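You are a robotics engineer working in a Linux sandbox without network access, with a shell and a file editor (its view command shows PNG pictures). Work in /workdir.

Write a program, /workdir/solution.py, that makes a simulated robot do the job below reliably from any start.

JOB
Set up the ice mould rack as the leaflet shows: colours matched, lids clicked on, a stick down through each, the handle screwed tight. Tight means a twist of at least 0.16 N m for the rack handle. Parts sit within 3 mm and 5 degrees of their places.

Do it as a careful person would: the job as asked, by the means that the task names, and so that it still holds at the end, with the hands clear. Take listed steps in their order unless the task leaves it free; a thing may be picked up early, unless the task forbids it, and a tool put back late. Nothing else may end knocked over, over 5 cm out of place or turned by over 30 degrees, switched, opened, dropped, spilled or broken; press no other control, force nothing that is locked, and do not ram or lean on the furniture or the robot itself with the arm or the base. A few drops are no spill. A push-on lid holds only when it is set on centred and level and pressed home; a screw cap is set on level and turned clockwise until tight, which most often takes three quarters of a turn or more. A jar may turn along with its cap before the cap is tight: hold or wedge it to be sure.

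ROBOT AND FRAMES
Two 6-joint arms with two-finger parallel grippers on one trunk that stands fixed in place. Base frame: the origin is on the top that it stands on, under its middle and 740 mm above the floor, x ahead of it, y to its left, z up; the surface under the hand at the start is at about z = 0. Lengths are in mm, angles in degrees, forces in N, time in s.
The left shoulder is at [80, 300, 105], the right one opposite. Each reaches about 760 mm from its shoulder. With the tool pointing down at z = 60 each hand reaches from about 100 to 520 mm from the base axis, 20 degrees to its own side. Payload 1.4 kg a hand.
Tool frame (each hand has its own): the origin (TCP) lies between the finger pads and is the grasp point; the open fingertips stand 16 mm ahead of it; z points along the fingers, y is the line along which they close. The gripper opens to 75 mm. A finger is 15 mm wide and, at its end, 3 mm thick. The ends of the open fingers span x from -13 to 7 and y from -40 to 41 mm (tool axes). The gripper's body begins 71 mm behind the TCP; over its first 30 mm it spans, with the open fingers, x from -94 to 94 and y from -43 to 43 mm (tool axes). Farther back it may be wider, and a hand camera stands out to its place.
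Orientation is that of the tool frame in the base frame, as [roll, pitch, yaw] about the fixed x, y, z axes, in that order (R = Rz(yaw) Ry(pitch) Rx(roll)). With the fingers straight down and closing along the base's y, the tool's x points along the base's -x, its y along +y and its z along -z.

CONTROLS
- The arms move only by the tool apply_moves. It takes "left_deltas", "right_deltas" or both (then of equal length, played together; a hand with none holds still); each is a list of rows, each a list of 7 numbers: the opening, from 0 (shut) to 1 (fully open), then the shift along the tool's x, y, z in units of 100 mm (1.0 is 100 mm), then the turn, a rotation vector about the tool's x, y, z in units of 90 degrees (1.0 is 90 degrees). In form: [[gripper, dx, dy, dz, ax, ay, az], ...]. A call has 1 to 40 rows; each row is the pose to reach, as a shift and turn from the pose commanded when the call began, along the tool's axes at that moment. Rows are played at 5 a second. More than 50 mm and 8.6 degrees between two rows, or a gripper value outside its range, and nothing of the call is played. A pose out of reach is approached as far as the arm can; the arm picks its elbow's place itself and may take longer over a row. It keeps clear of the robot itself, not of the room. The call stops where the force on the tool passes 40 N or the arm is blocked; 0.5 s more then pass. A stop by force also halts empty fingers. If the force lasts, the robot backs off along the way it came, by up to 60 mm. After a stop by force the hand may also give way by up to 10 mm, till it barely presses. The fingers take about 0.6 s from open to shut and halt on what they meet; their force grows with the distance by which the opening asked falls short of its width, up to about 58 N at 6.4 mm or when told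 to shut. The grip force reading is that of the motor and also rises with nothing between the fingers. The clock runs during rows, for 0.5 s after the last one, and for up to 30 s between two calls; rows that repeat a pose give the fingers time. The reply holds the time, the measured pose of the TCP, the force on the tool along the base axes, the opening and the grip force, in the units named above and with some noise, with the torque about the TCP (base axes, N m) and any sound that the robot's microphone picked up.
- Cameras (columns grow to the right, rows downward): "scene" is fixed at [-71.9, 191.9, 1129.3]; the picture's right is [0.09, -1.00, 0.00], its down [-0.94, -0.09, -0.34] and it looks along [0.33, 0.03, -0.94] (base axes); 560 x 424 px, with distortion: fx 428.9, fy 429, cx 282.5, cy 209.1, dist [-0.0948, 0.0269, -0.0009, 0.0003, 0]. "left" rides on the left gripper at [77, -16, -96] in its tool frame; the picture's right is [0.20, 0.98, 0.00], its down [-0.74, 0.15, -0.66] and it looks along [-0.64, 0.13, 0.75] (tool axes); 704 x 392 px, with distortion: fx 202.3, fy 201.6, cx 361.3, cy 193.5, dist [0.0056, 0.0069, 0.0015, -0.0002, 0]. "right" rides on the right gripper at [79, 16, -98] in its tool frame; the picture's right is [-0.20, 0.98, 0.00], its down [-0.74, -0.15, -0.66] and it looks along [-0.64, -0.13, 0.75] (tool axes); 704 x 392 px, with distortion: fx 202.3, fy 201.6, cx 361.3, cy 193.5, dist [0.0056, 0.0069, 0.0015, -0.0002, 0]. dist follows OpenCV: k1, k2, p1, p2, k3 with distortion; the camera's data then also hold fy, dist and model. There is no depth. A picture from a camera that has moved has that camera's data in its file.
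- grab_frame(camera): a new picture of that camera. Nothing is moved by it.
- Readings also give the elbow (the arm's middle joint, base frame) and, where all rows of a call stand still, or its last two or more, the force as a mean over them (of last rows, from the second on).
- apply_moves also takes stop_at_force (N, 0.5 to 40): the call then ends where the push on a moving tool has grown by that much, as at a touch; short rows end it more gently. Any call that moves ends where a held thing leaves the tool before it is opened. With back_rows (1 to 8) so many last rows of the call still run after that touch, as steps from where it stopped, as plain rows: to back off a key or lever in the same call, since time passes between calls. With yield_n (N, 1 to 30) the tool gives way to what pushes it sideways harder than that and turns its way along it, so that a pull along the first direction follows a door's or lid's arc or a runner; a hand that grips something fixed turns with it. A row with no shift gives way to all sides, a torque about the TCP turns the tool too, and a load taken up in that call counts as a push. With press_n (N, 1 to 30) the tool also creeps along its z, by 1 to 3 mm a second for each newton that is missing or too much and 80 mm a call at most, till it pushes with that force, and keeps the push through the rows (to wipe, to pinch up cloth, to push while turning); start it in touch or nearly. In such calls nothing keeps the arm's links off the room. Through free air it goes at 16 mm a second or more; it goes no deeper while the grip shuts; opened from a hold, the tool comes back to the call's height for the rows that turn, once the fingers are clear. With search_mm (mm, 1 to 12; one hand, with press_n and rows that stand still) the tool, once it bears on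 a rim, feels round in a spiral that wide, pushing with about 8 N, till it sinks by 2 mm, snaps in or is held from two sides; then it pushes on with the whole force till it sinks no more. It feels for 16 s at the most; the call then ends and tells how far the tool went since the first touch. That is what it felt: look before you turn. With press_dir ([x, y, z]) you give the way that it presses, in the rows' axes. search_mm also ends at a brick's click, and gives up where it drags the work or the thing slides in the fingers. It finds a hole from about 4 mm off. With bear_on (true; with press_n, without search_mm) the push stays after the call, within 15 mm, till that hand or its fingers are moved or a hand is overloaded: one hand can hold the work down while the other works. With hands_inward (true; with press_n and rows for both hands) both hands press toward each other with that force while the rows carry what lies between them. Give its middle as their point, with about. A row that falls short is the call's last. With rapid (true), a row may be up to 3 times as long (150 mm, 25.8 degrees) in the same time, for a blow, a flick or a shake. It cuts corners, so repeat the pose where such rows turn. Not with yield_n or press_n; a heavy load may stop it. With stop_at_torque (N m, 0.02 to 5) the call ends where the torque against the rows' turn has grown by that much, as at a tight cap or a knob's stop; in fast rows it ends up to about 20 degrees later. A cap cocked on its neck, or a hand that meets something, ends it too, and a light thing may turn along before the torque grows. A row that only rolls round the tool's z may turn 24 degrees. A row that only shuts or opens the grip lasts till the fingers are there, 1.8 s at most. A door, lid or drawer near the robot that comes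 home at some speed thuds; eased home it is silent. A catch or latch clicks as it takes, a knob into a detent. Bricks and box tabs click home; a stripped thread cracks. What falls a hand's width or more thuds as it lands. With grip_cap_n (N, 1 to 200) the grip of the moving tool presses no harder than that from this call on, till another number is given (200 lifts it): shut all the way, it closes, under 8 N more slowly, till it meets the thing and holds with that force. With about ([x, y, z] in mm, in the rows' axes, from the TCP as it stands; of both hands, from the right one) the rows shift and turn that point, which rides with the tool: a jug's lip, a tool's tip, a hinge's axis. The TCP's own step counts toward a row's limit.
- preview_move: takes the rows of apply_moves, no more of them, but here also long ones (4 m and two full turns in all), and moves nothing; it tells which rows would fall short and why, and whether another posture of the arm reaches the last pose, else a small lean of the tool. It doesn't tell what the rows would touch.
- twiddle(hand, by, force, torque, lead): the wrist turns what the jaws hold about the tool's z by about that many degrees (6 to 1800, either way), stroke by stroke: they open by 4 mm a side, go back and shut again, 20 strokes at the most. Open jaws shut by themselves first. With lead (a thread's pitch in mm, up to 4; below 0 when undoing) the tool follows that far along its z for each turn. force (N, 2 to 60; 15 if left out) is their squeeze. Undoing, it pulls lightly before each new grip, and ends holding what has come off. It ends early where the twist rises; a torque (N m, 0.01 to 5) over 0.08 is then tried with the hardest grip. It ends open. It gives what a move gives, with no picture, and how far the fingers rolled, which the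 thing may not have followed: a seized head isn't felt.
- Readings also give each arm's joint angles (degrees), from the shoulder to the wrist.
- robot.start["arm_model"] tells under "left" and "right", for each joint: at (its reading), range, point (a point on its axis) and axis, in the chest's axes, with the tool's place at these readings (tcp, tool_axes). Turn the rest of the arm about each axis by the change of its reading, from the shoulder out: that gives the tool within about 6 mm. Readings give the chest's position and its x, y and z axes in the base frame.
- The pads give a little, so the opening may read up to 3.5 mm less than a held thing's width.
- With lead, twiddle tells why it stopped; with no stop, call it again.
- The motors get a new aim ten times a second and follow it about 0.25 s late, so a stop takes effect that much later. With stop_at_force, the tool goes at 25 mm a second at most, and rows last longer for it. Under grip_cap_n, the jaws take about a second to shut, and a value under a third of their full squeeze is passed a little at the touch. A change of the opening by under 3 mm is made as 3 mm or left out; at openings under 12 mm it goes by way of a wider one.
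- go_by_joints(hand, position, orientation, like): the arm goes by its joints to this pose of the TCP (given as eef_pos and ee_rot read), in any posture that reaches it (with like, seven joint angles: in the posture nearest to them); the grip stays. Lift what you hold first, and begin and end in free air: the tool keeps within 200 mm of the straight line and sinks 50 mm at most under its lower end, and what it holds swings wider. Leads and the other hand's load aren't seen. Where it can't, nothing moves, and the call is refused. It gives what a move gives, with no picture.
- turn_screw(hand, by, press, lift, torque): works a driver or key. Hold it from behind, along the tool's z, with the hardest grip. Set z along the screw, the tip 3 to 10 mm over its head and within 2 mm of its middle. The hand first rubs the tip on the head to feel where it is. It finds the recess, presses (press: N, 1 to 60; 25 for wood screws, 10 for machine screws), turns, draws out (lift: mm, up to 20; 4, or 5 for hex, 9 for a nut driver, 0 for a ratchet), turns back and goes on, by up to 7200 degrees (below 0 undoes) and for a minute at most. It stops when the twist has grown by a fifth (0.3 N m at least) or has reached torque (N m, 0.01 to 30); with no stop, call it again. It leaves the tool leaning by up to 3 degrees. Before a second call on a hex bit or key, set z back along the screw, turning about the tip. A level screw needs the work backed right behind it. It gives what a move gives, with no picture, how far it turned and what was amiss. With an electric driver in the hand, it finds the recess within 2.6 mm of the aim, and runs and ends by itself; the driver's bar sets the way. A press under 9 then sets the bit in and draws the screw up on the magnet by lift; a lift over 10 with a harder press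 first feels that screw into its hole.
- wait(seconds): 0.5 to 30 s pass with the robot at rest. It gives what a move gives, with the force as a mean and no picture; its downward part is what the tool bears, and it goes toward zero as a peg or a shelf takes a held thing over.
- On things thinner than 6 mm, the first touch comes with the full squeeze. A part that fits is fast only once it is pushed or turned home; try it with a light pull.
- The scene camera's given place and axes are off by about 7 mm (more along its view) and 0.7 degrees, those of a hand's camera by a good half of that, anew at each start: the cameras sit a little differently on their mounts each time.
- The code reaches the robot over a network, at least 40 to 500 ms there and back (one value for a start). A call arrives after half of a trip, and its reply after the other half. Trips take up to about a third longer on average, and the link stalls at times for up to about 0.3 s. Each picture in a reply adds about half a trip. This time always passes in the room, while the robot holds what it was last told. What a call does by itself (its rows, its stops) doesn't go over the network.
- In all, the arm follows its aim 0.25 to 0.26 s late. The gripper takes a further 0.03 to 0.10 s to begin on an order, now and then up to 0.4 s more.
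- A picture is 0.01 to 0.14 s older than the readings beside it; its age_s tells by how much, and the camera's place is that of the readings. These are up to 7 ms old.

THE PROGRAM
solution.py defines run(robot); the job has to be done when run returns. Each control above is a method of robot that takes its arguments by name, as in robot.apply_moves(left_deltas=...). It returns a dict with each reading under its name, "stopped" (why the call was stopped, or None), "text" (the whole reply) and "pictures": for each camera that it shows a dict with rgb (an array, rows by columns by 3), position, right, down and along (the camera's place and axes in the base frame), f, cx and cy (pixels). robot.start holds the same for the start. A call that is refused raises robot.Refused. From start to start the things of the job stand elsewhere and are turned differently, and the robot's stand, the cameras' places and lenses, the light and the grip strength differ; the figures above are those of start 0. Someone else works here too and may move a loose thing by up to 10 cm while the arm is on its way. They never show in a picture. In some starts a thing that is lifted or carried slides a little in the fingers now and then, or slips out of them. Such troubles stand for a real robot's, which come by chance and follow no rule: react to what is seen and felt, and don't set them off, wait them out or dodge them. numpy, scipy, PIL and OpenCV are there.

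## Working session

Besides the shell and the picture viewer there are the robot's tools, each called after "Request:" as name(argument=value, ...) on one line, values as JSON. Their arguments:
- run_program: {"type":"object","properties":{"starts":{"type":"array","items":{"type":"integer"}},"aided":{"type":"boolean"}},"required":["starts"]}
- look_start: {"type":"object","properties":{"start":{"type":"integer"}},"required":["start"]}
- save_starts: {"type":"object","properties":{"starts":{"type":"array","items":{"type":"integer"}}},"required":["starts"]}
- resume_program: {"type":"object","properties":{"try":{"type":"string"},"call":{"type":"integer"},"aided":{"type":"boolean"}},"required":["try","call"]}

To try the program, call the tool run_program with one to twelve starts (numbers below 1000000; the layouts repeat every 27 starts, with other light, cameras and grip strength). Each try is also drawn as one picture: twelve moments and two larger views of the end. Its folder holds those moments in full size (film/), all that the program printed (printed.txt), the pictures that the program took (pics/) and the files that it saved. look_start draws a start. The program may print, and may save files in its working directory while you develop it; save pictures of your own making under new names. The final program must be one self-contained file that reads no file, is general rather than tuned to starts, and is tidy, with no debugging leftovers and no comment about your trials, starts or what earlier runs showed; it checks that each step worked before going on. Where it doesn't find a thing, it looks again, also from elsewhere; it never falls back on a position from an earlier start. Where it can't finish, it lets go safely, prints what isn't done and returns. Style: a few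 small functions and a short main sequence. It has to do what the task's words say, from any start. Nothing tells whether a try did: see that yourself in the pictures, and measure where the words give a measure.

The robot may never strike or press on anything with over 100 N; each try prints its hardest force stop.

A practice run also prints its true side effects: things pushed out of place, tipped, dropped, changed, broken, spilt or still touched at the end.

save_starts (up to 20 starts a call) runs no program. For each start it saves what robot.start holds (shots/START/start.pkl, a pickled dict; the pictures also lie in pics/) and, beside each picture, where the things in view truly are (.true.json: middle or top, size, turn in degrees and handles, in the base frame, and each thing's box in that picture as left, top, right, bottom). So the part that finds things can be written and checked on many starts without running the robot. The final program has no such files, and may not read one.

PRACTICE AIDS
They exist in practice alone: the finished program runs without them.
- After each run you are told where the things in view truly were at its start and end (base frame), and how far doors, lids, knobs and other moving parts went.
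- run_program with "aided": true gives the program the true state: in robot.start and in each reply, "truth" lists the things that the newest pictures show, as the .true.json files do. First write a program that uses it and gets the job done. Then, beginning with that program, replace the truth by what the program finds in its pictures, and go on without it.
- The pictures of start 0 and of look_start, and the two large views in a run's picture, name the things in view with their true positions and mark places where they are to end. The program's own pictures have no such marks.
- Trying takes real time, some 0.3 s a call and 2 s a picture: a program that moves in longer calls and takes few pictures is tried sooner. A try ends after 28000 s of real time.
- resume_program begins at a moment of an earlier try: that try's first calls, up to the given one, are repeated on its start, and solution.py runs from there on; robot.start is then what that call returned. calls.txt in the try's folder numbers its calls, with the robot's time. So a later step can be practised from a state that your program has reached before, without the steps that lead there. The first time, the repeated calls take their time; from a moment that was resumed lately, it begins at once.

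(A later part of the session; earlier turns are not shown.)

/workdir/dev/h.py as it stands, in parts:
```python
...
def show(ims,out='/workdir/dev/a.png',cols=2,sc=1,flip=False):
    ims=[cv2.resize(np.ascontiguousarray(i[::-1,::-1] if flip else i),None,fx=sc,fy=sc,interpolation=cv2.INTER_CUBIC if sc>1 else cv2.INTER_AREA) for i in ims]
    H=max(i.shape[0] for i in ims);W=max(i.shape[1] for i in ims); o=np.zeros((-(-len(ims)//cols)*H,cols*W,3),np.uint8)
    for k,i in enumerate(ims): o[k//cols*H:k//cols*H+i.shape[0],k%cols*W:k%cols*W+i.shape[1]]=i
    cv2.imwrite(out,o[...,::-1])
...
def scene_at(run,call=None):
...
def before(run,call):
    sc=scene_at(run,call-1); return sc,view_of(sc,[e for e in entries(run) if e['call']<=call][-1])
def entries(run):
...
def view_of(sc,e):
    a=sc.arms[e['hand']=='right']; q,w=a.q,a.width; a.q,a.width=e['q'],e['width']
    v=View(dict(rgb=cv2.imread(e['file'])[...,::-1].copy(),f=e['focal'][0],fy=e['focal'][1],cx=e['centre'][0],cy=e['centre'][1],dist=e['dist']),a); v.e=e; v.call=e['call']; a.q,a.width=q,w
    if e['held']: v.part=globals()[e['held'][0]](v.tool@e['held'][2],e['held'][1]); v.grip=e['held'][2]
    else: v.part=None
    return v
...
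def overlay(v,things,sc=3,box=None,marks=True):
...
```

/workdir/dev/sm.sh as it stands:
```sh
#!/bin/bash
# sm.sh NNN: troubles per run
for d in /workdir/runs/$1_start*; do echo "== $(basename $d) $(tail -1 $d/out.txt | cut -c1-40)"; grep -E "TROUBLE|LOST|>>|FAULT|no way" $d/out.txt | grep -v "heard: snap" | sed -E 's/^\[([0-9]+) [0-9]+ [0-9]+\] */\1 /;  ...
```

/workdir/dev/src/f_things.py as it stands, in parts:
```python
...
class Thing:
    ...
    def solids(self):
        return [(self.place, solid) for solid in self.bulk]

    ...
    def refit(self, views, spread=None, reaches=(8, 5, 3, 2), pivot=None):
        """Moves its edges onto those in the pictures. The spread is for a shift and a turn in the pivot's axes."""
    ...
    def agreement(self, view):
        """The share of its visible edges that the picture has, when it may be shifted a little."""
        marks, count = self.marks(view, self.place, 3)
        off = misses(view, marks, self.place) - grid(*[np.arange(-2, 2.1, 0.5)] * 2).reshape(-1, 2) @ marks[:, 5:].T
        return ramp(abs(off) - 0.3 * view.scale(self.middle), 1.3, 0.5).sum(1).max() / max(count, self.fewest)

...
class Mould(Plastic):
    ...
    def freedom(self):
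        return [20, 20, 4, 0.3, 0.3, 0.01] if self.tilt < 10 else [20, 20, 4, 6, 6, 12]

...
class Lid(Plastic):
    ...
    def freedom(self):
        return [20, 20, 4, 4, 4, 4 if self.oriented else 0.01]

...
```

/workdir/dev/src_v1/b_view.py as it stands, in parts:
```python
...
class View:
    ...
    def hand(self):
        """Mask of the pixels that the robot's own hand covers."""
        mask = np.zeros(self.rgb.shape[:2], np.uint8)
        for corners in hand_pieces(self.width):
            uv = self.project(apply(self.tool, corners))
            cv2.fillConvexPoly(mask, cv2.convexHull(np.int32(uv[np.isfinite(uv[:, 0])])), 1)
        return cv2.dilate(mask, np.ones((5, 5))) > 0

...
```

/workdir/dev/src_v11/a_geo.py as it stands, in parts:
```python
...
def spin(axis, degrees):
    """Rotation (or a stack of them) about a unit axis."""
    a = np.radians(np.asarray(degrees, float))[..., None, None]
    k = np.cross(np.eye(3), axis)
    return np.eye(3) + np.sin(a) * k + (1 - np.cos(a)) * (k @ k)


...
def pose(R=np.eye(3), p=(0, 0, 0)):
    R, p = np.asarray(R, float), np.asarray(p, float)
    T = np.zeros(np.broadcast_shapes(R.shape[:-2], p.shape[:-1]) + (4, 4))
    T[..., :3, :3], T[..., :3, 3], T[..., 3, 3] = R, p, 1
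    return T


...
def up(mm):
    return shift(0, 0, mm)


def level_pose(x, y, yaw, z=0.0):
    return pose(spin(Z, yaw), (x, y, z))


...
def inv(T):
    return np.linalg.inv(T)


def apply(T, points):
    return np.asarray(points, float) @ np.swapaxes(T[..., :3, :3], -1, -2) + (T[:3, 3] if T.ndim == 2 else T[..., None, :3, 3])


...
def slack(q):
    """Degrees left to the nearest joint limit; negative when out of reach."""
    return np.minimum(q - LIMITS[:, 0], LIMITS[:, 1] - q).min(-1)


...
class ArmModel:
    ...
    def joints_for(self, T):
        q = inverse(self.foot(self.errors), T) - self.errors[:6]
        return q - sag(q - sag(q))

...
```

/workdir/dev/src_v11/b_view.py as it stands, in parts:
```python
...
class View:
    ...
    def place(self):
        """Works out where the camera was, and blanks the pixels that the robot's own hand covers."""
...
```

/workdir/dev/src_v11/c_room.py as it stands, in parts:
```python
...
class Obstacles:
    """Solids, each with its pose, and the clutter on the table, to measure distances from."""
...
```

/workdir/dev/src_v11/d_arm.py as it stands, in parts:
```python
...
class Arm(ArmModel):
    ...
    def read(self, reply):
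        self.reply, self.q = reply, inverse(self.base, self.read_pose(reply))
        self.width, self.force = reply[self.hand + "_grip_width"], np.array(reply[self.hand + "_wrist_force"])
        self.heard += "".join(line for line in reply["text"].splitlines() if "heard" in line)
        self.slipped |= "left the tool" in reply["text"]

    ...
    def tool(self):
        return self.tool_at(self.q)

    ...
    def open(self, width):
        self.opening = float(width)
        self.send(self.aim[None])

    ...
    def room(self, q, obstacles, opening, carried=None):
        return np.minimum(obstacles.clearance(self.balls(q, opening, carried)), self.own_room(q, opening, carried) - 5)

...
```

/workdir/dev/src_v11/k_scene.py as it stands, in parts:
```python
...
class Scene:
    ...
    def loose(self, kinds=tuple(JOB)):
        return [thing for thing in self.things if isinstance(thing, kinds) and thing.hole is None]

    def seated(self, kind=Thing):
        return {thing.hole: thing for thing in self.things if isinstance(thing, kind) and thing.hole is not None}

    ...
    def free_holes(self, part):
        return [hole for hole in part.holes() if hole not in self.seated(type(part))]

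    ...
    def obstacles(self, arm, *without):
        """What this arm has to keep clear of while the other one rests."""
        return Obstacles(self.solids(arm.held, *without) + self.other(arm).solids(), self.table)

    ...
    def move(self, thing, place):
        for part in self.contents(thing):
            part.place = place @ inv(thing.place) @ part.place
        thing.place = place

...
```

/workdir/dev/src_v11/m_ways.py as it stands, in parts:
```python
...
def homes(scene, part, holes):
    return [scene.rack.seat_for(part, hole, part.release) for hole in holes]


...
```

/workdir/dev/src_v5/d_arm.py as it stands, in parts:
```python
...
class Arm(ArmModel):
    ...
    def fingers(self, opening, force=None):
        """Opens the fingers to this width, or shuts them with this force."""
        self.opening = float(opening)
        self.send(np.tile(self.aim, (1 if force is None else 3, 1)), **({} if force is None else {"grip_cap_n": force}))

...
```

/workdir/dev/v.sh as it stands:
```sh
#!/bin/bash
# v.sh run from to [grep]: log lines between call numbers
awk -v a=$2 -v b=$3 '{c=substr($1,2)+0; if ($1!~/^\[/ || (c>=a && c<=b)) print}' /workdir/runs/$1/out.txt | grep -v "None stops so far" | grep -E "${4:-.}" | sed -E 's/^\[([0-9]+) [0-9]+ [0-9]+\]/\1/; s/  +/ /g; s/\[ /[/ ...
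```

View /workdir/dev/a.png

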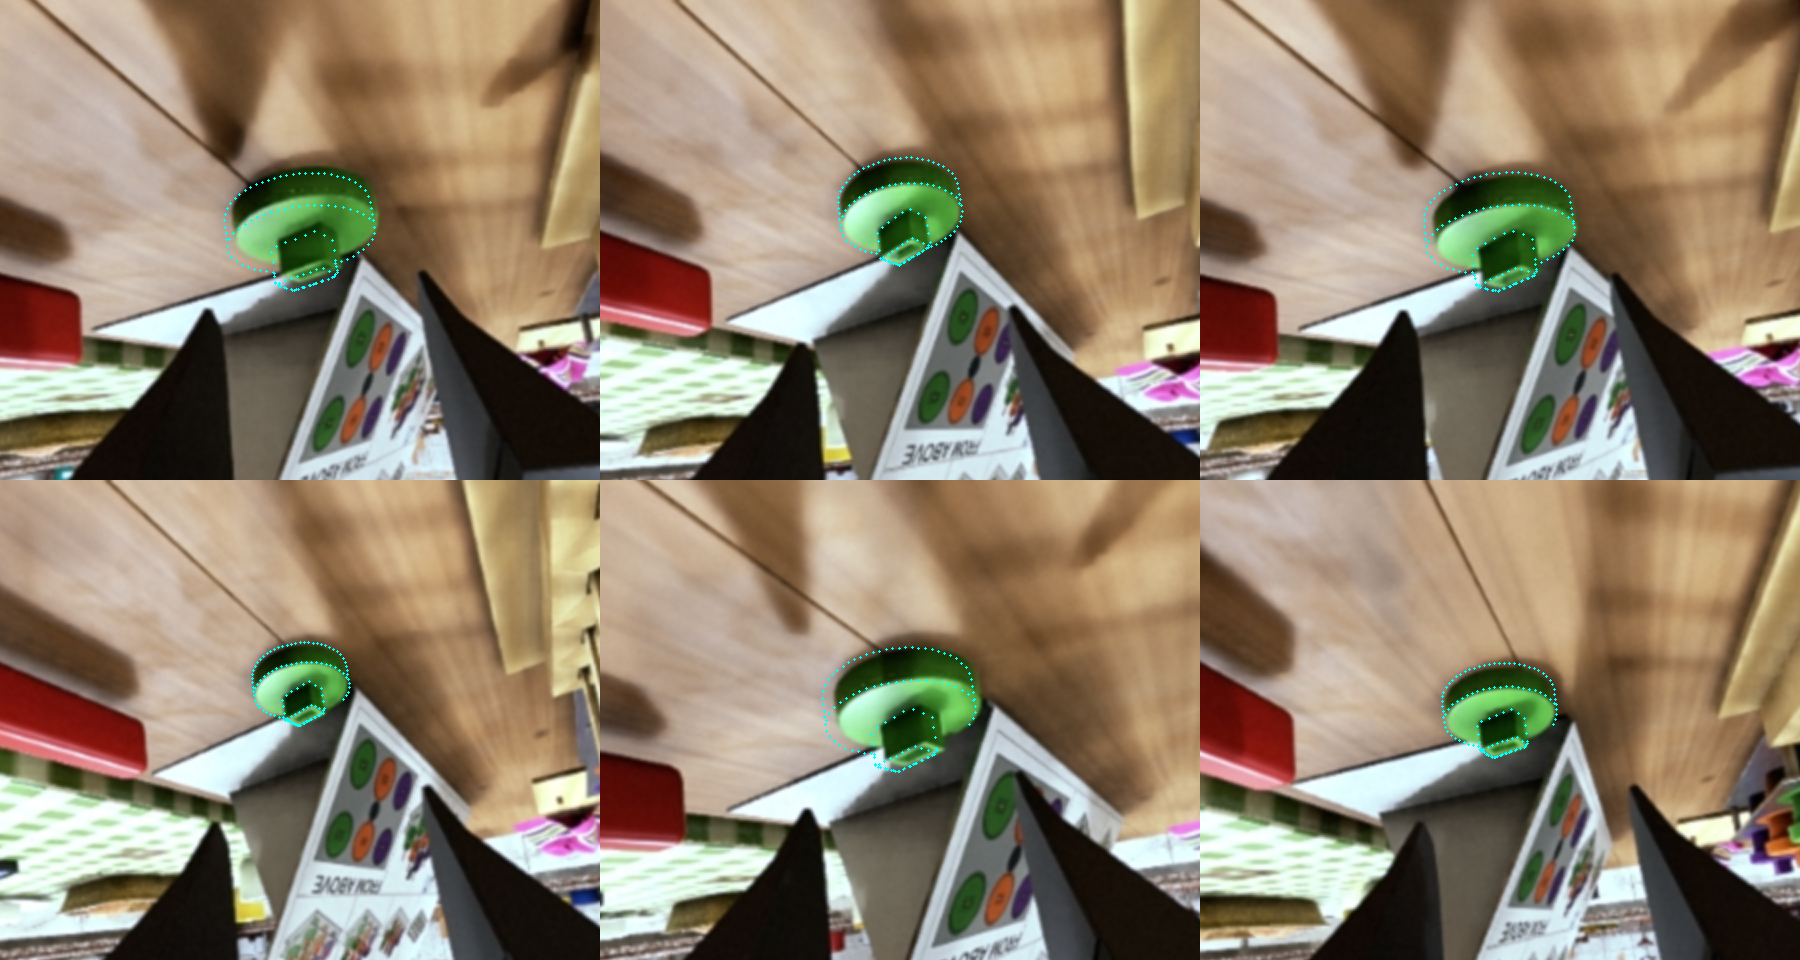

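```bash
cd /workdir/dev; cat > t115.py <<'E'
from h import *
import h as H
src=open('src/f_things.py').read()
for run in sorted(glob.glob('/workdir/runs/037_*')):
    run=os.path.basename(run); t=run[-3:]+' '
    E=entries(run); L=open(f'/workdir/runs/{run}/out.txt').read().split('\n')
    for l in L:
        if ' hover ' in l and ('lid' in l or 'mould' in l):
            c=int(l[1:].split()[0]); sc=scene_at(run,c-1); v=view_of(sc,[e for e in E if e['call']<=c][-1])
            ps=[p for p in sc.loose(Plastic) if str(p) in l]; p=min(ps,key=lambda p:np.linalg.norm(p.middle-v.tool[:3,3]))
            if apply(p.place,p.pieces[0])[:,2].min()>1: continue
            p.others=Obstacles(sc.solids(p)); q=copy(p); q.refit([v],np.minimum(p.freedom(),[4,4,1.5,1.5,1.5,4]),(5,3,2))
            r=copy(p); r.pieces=p.pieces; 
            for T in (v,): 
                T.camera=up(30)@T.camera; T.eye=T.camera[:3,3]
            r.place=up(30)@p.place; r.others=None; r.refit([v],np.minimum(p.freedom(),[4,4,1.5,1.5,1.5,4]),(5,3,2)); a=r.agreement(v)
            v.place(); low=apply(r.place,r.pieces[0])[:,2].min()-30; q.others=None
            if low<-2.5: t+=f"| {c} {v.arm.hand[0]} {type(p).__name__[0]} low {low:.1f} d {np.linalg.norm(r.middle-30*Z-q.middle):.1f} {q.agreement(v):.2f}>{a:.2f} "
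    print(t)
E
python3 t115.py; sed -n '/^class ArmModel/,$p' src/a_geo.py
```

```text
144 | 365 r L low -3.7 d 2.1 0.82>0.86 
145 
146 | 405 r L low -5.0 d 4.4 0.78>0.85 
147 | 327 r L low -3.6 d 2.3 0.50>0.52 | 360 r L low -5.7 d 4.2 0.86>0.91 | 408 l L low -3.3 d 5.5 0.48>0.77 
148 | 391 r L low -4.0 d 2.0 0.84>0.81 
149 | 310 l M low -7.0 d 6.3 0.49>0.77 | 485 r L low -4.4 d 4.3 0.89>0.87 | 541 r L low -3.5 d 3.3 0.70>0.83 
150 | 404 r L low -3.1 d 1.2 0.92>0.92 
151 | 429 r L low -2.5 d 0.7 0.86>0.85 
152 | 194 l M low -2.5 d 0.7 0.98>0.99 | 414 r L low -6.6 d 10.4 0.55>0.86 | 434 r L low -5.7 d 8.8 0.54>0.91 | 449 r L low -5.8 d 8.5 0.57>0.84 
153 
154 
155 
class ArmModel:
    """Where an arm's tool and camera truly are for given joint readings."""

    SPREAD = np.array([0.45, 0.45, 0.4, 2.5, 1.5, 2, 1, 1, 1.2, 2, 2, 4.5, 0.3, 0.3, 0.3])
    DROOP = 2.8  # how far the tool hangs below its reading at the start

    def __init__(self, base, start, mount):
        self.base, self.given_mount = np.asarray(base, float), mount
        self.first = inverse(self.base, start)
        self.errors = np.zeros(15)  # of the six joints, the tool's first place, the camera's place and its turn

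    def foot(self, errors):
        return errors[6:9] + forward(self.base, self.first)[:3, 3] - self.DROOP * Z - forward(0, self.first + sag(self.first) + errors[:6])[:3, 3]

    def links_at(self, q, errors=None):
        errors = self.errors if errors is None else errors
        return chain(self.foot(errors), q + sag(q) + errors[:6])

    def tool_at(self, q, errors=None):
        return self.links_at(q, errors)[1]

    def joints_for(self, T):
        q = inverse(self.foot(self.errors), T) - self.errors[:6]
        return q - sag(q - sag(q))

    def mount(self, errors=None):
        return nudged(self.given_mount, (self.errors if errors is None else errors)[9:])


def box(low, high):
    return grid(*zip(low, high)).reshape(-1, 3)


def hand_pieces(width):
    """The hand as convex pieces, each given by its corners in the tool's axes."""
    tip = np.array([[x, y, z] for z, xs, ys in ((16, (-7, 5), (0, 3)), (-7, (-28, 7), (0, 8)), (-55, (-58, 8), (2, 26)), (-68, (-58, 8), (2, 26)))
                    for x in xs for y in ys], float)
    heel = box((-92, 2, -70), (-50, 28, -54))
    fingers = [(piece + width / 2 * Y) * [1, side, 1] for side in (1, -1) for piece in (tip, heel)]
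    return fingers + [box((-95, -48, -95), (3, 48, -62)), box((-76, -32, -160), (-12, 32, -95))]
```

```bash
cd /workdir/runs; for d in 0[23]*_start*; do [ -f $d/out.txt ] && { n=$(grep -c "PLACED" $d/out.txt); l=$(grep -E "LOST|left the tool" $d/out.txt | grep -v ">>" | grep LOST | sed -E 's/^\[([0-9]+) [0-9]+ [0-9]+\] LOST/\1/; s/  +/ /g' | tr '\n' ';'); [ -n "$l" ] && echo "$d placed $n: $l"; }; done; ls -d 0[23]*_start* | wc -l
```

```text
024_start8 placed 0: 156 handle [ 70.7 643.8 87.5];237 handle [284.4 246.5 166.2];
026_start118 placed 9: 326 orange lid [241.9 482. 99.3];
026_start119 placed 15: 349 green lid [263.8 411.5 165.5];405 green lid [241. 446.1 161.7];
030_start121 placed 17: 90 green mould [255.2 420.1 142.1];
030_start129 placed 17: 579 stick [228.4 176.5 166.1];
030_start131 placed 18: 578 handle [185.8 -35.9 162.9];
032_start142 placed 19: 690 handle [281.3 -49.5 59. ];
037_start154 placed 5: 158 orange mould [345.4 248.9 79.3] 30.20;
75
```

```bash
cd /workdir/dev
./sm.sh 037 | grep -A1 "start146"; c=$(grep -m1 "stick did not go in" ../runs/037_start146/out.txt | sed -E 's/^\[([0-9]+).*/\1/'); W=150 ./v.sh 037_start146 $((c-26)) $((c+12)) | head -40; cat src/c_room.py | sed -n 1,81p
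```

```text
== 037_start146 [825 1390 95] GAVE UP
 589 stick did not go in; 649 CRASH Traceback (most recent call last):; 649 no way x4
565 PLACED stick 2 [-0. 0.1 -0. 0.3 0.1 0. ] 1.00 
565 choose stick [340. -154.3 65. ] 0.01 right 9 3
568 check stick [334.3 -154.2 65. ] 0.37 0.69
568 choose stick [334.3 -154.2 65. ] 0.37 right 9 3
570 hover stick [-5.9 -2.5 -0. 0.7 -0.1 -0. ] 0.51
573 shut 1.40 2 [-0.8 0.2 -1. 0.1 0. -0.2] [-0.4 -0.2 1.1]
576 rack [-1.2 0.7 -0. -0. 0. 0.3] 0.81
576 in hand [-0.4 0.4 0.1 -0.9 -1.1 0.1] 1.00
576 deliver stick 3 [74.8 37.3 53.4 56.8 7.5 -10.2]
578 rack near [0.9 -0.1 -0. -0. 0. -0.1] 0.80
578 in hand [-0.7 0.1 -0.1 -0.1 -0.9 0. ] 1.00
578 slot [0.2 0.8 25.6] 0.69
578 truly [169.8 170.9 161.4] 
586 fed 100.50 [0. -1. 97.8] [-0.5 -2.6 -1.9]
587 fed 95.50 [-1.4 1. 96.9] [1.4 4.2 2.6]
588 fed 90.50 [0.6 0.6 96.5] [-0.3 3.6 3.9]
588 landed 96.50 -5.50 [-0.3 3.6 3.9]
589 TROUBLE the stick did not go in
592 rack [1.4 0.3 0. 0. 0. -0.1] 0.82
592 in hand [-0.1 0.1 0. -0.5 -0.6 0. ] 1.00
592 deliver stick None [82.2 -27.9 139.6 37.4 3.4 -4.3]
596 touch down stick [100. -70. 0.] [3.2 0.1 2.3 0.2 0.5 -0.3] [-0.7 -0.4 6.1]
599 choose stick [100. -70. 57.] 0.00 right 9 3
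601 check stick [101. -71.7 57. ] 0.95 0.37
 File "solution.py", line 2190, in assemble
 deliver(scene, holding[0], None) if holding else advance(scene)
 ~~~~~~~^^^^^^^
 File "solution.py", line 2150, in advance
 return check(scene, sorted(scene.workers, key=lambda arm: np.linalg.norm(part.middle - arm.base))[-(part.looks == 2)], part)
 File "solution.py", line 1728, in check
 return relocate(scene, part, views)
 File "solution.py", line 1685, in relocate
 scene.update_holder(views)
 ~~~~~~~~~~~~~~~~~~~^^^^^^^
 File "solution.py", line 1482, in update_holder
 for bonus, place in ((0.1, self.holder.place), (0, search_holder(views, slots))):
 ~~~~~~~~~~~~~^^^^^^^^^^^^^^
 File "solution.py", line 1219, in search_holder
 votes = [cv2.GaussianBlur((strips if abs(slot - np.array(slots)).min() < 9 else dark) / (seen + 6), (0, 0), 0.7) for slot in Holder.slots]
 ~~~~~~~~~~~~~~~~~~~~~~~~~~~~~~~^^


# ---------------------------------------------------------------- what stands in the way

# A solid is a box with rounded upright edges, given in the axes of the thing that it belongs to:
# half its length, half its width, the rounding's radius at its foot and at its top, its foot and its top.
MAST = [(shift(0, 0, 0), solid) for solid in ((0, 0, 52, 52, 0, 60), (0, 0, 30, 30, 60, 260), (0, 0, 55, 55, 260, 900))]
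BOARD = 8.0  # the thickness of the boards on the table


def beads(*knots, count):
    """Balls (x, y, z, radius) evenly along each stretch between these."""
    return np.vstack([np.linspace(a, b, count, endpoint=False) for a, b in zip(knots, knots[1:])] + [knots[-1:]])


FINGER = np.vstack([beads((tip, 1.5, 14.5, 1.5), (waist, 4, -7, 4), (root, 14, -55, 13), count=4)
                    for tip, waist, root in ((3.5, 3, -4), (0.5, -6, -18), (-2.5, -15, -32), (-5.5, -24, -46))]
                   + [beads((-62, 15, -64, 15), (-80, 15, -64, 15), count=1)])
BODY = np.vstack([beads((-79, y, -79, 21), (-13, y, -79, 21), count=3) for y in (-32, -11, 11, 32)]
                 + [beads((-44, 0, -110, 36), (-44, 0, -180, 38), count=3), [(-84, 0, -112, 28)]])
CAMERA = beads((86, 17, -106, 32), (60, 14, -130, 20), (-5, 0, -135, 20), count=2)


# The hand as the robot sees it when it stops it short of the arm's own base and upper arm: three balls on a finger, and the rest.
GUARD = np.array([(1, 2, 5, 27), (-4, 15, -60, 33), (-43, 1, -58, 46),
                  (91, -16, -110, 29), (83, -30, -110, 28), (-27, 2, -79, 61), (-49, -1, -173, 53), (38, -9, -114, 24)], float)


def moved_balls(T, balls):
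    centres = apply(T, balls[:, :3])
    return np.concatenate([centres, np.broadcast_to(balls[:, 3:], centres.shape[:-1] + (1,))], -1)


def link_solid(start, end, radius):
    along = unit(end - start)
    across = unit(np.cross(along, (0.3, 0.5, 0.8)))
    return pose(np.c_[across, np.cross(along, across), along], start), (0, 0, radius, radius, -0.7 * radius, np.linalg.norm(end - start) + 0.7 * radius)


class Obstacles:
    """Solids, each with its pose, and the clutter on the table, to measure distances from."""

    FAR = 30.0

    def __init__(self, solids, clutter=None):
        self.places, self.sizes = (np.array(column, float) for column in zip(*solids))
        self.middles = self.places[:, :3, 3] + self.places[:, :3, 2] * self.sizes[:, 4:].mean(1, keepdims=True)
        halves = np.c_[self.sizes[:, :2] + self.sizes[:, 2:4].max(1, keepdims=True), np.diff(self.sizes[:, 4:]) / 2]
        self.bounds = (abs(self.places[:, :3, :3]) @ halves[..., None])[..., 0]
        self.clutter = clutter

    def distance(self, points, within):
        """How far each point is from the nearest solid, where that is within so far."""
        flat = points.reshape(-1, 3)
        least = np.full(len(flat), float(within))
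        near = (self.middles + self.bounds > flat.min(0, initial=9999) - within) & (self.middles - self.bounds < flat.max(0, initial=-9999) + within)
        for n in np.flatnonzero(near.all(1)):
            half_x, half_y, low_radius, top_radius, low, top = self.sizes[n]
            x, y, z = self.places[n, :3, :3].T @ (flat - self.places[n, :3, 3]).T
            x, y, beyond = np.maximum(abs(x) - half_x, 0), np.maximum(abs(y) - half_y, 0), np.maximum(low - z, z - top)
            aside = np.sqrt(x * x + y * y) - low_radius - (top_radius - low_radius) * ramp(z, low, top)
            least = np.minimum(least, np.where((aside > 0) & (beyond > 0), np.sqrt(aside ** 2 + beyond ** 2), np.maximum(aside, beyond)))
        return least.reshape(points.shape[:-1])

    def apart(self, balls):
        """For each row of balls, the least distance to a solid or the clutter, up to FAR."""
        least = self.distance(balls[..., :3], self.FAR + 45)
        if self.clutter is not None:
            least = np.minimum(least, self.clutter.distance(balls[..., :3]))
        return np.minimum(least - balls[..., 3], self.FAR).min(-1)

    def clearance(self, balls):
        """The same with the table, on which the hand's thick parts also keep clear of a board."""
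        heights, radii = balls[..., 2], balls[..., 3]
        return np.minimum(self.apart(balls), (heights - np.minimum(2 * radii - 3, BOARD) - radii).min(-1))

    def hide(self, points, eye):
        """Which of the points a solid hides from the eye, or nearly."""
        depths = np.r_[5:60:4, 60:170:7]
        rays = points[:, None] + unit(eye - points)[:, None] * depths[:, None]
        return (self.distance(rays, 4) < np.minimum(depths / 5, 3)).any(1)
```

```bash
cd /workdir/dev; cat > t116.py <<'E'
from h import *
run='037_start146'
sc=scene_at(run,589); a=sc.arms[1]; part=a.held; print(a.grip.round(2), sc.free_holes(part), a.errors)
for hole,place in zip(sc.free_holes(part),homes(sc,part,sc.free_holes(part))):
  for t in (0,180):
    tool=place@pose(spin(Z,t))@inv(a.grip); q=a.joints_for(pose(p=np.outer((0,.5,1),38*Z))@tool); print(hole,t,q[0].round(),slack(q).round(1),a.room(q,sc.obstacles(a,part),a.width+16).round(1))
ims=[]
for c in (568,570,578,592):
    s,v=before(run,c+1); th=[v.part] if v.part else s.loose(Stick)+[s.holder]
    th+=list(s.seated(Lid).values()) if v.part else []
    ims.append(overlay(v,th,3,(v.tool[:3,3]+v.tool[:3,2]*50,240,180),False))
show(ims)
E
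python3 t116.py
```

```text
Traceback (most recent call last):
  File "/workdir/dev/t116.py", line 3, in <module>
    sc=scene_at(run,589); a=sc.arms[1]; part=a.held; print(a.grip.round(2), sc.free_holes(part), a.errors)
                                                                            ~~~~~~~~~~~~~^^^^^^
  File "/workdir/dev/src/k_scene.py", line 40, in free_holes
    return [hole for hole in part.holes() if hole not in self.seated(type(part))]
                             ^^^^^^^^^^
AttributeError: 'NoneType' object has no attribute 'holes'
```

View /workdir/dev/a.png

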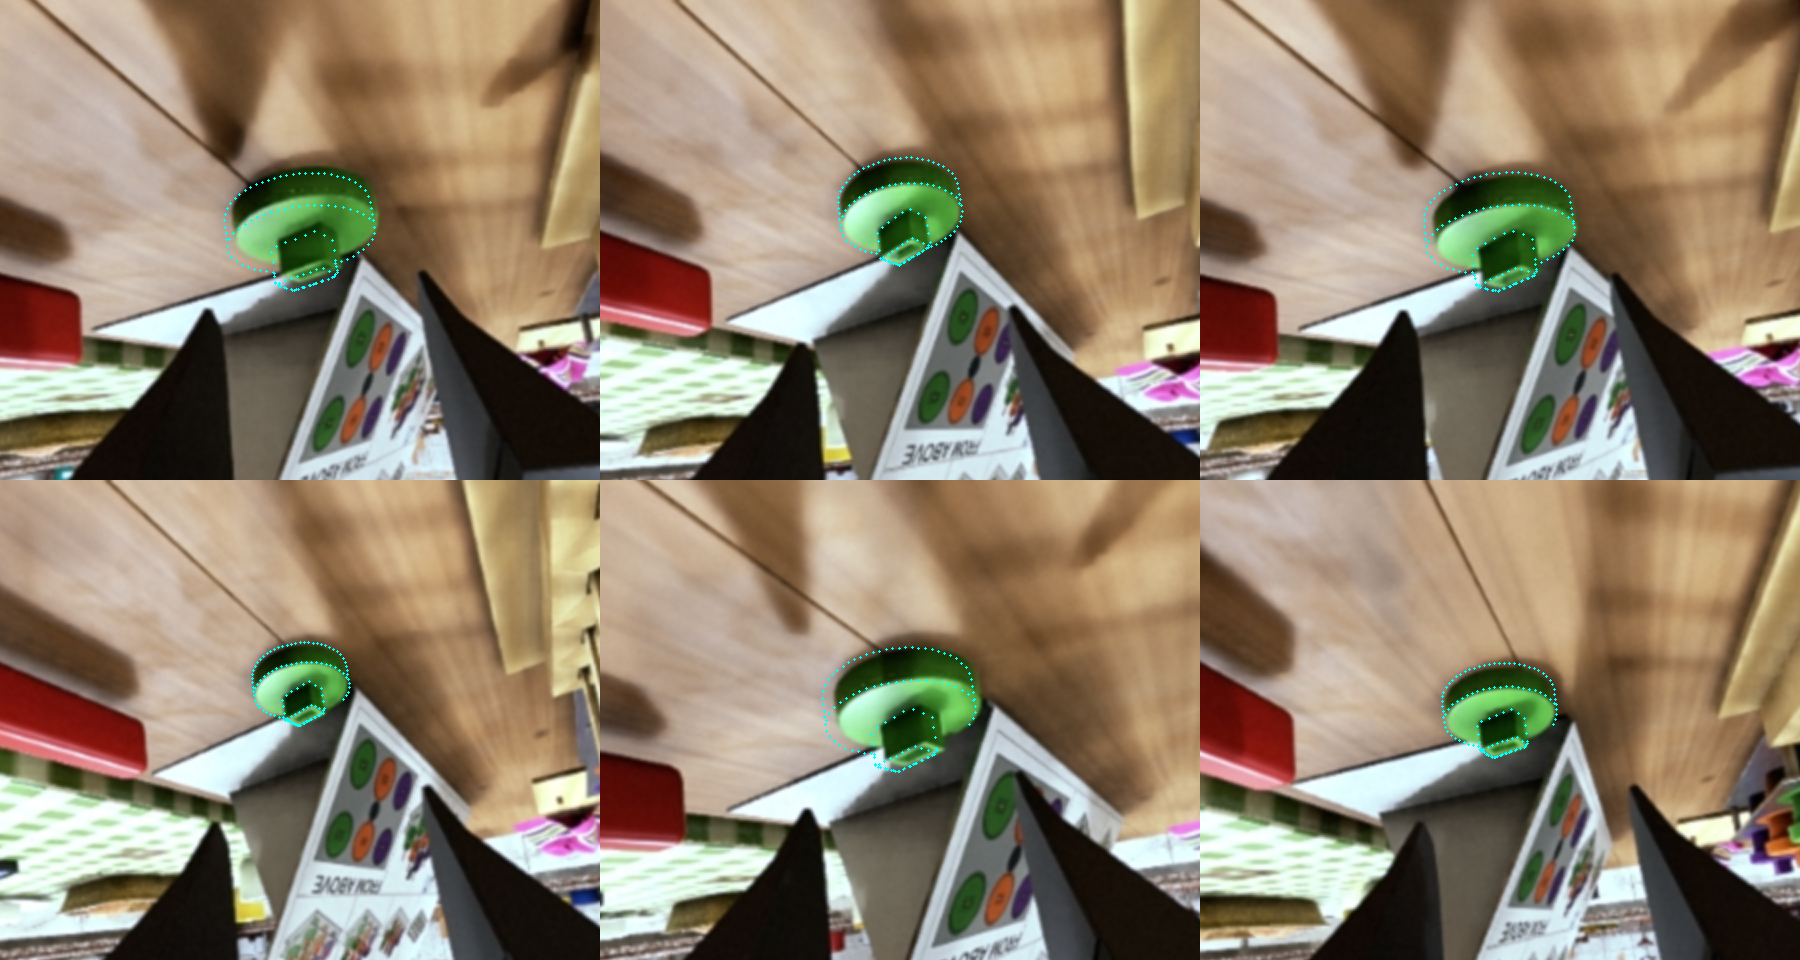

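```bash
cd /workdir/dev; ls ../runs/037_start146/cp5[6-9]*; sed -i 's/scene_at(run,589)/scene_at(run,591)/' t116.py; python3 t116.py
```

```text
../runs/037_start146/cp565.pkl
../runs/037_start146/cp568.pkl
../runs/037_start146/cp590.pkl
../runs/037_start146/cp599.pkl
[[-0.88 -0.   -0.47 23.39]
 [ 0.01  1.   -0.02  1.19]
 [ 0.47 -0.02 -0.88 62.79]
 [ 0.    0.    0.    1.  ]] [1, 3] [ 0.39  0.28  0.16  3.08 -1.56 -2.39 -1.47  0.09 -0.61 -0.9  -1.35 -8.03 -0.22  0.05  0.03]
1 0 [77. 61. 14. 74.  6. -8.] [-16.4 -16.4 -16.4] [18.1 19.9 22.2]
1 180 [ 78.  67.  14. 123.  -3. 173.] [-54.7 -54.7 -54.7] [-9.3 -6.3 -1.9]
3 0 [ 75.  37.  52.  59.   7. -10.] [22.4 14.6  3.4] [25.1 30.  30. ]
3 180 [ 77.  64.  14. 126.  -3. 171.] [-53.4 -53.4 -53.4] [-8.7 -2.8  9.1]
```

```bash
cd /workdir/dev; grep -l "holder 0\.\|holder 1\." ../runs/03*/out.txt; W=150 ./v.sh 037_start149 560 1000 "holder|check stick|PLACED stick|TROUB|no way|shut" | head -50
```

```text
../runs/035_start118/out.txt
../runs/037_start146/out.txt
../runs/037_start149/out.txt
573 shut 11.50 11.50 [-1.7 0.3 -2.3 -0.1 -0.2 0.1] [-1.4 -0.1 2.7]
588 TROUBLE the purple lid did not go in
606 TROUBLE the purple lid did not go in
617 TROUBLE the purple lid did not go in
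637 shut 11.50 11.50 [-0.2 4.2 3.1 -0.9 0. -0.2] [0. -0.9 5. ]
660 check stick [385. -256.5 65. ] 0.00 0.03
667 holder 0.16 [386. -170.9] 82 0.42 [324. -192.4] 82
669 check stick [333.1 -183.4 65. ] 1.45 0.48
676 holder 0.72 [333.3 -202.4] 88 0.70 [333.2 -165.6] 86
678 check stick [335.1 -111.6 65. ] 2.24 0.50
683 shut 1.30 2 [1.3 -0.1 -1.8 0.3 0. 0.1] [1.1 1.5 2. ]
708 PLACED stick 5 [-0.1 -0.4 0. -0.1 0. -0. ] 1.00 
711 check stick [337.7 -149.7 65. ] 0.02 0.58
718 shut 1.30 2 [2.7 -0. 1.3 0. 0.3 -0.3] [1. -1.4 -0.1]
741 PLACED stick 2 [0.1 -0.7 -0. 0.5 0.1 0. ] 1.00 
744 check stick [326.3 -254.9 65. ] 0.18 0.52
749 shut 1.50 2 [-0.8 -0.4 -0. 0.1 -0. -0.2] [0.7 -0.1 1.4]
774 PLACED stick 3 [0.1 0.5 0. 0.5 -0.1 0. ] 1.00 
776 check stick [326.6 -222.6 65. ] 0.06 0.57
784 shut 1.50 2 [-2.1 0.3 -2.4 0.1 -0.2 -0.6] [-0.8 0.3 0.3]
808 PLACED stick 4 [0.1 0.7 -0. -0.5 0.1 -0. ] 1.00 
812 check stick [337.8 -294.6 65. ] 1.09 0.47
819 holder 0.57 [332.8 -204.9] 86 0.46 [335.1 -169.2] 87
821 check stick [322.9 -216.4 65. ] 0.76 0.53
829 shut 0.00 2 [-1.1 -0.8 -1.9 0. -0.2 -0.2] [1. 0.3 0.5]
831 TROUBLE the stick was not caught
833 check stick [320.3 -216.7 65. ] 1.55 0.17
840 holder 0.91 [327.1 -205.3] 86 0.65 [325.7 -204.6] 86
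840 no way
884 no way
928 no way
972 no way
```

```bash
cd /workdir/dev; cat > t117.py <<'E'
from h import *
run='037_start149'; E=entries(run); sc=scene_at(run,659)
V=[view_of(sc,e) for e in E if 660<=e['call']<=676]; print([v.call for v in V])
sc.move(sc.holder,level_pose(333.2,-167,86.5,8)); ims=[]
for v in V:
    ims.append(overlay(v,[sc.holder]+sc.loose(Stick),2,(sc.holder.middle,400,260),False))
show(ims,cols=2,sc=.8)
E
python3 t117.py
```

```text
[660, 663, 665, 667, 669, 672, 674, 676]
```

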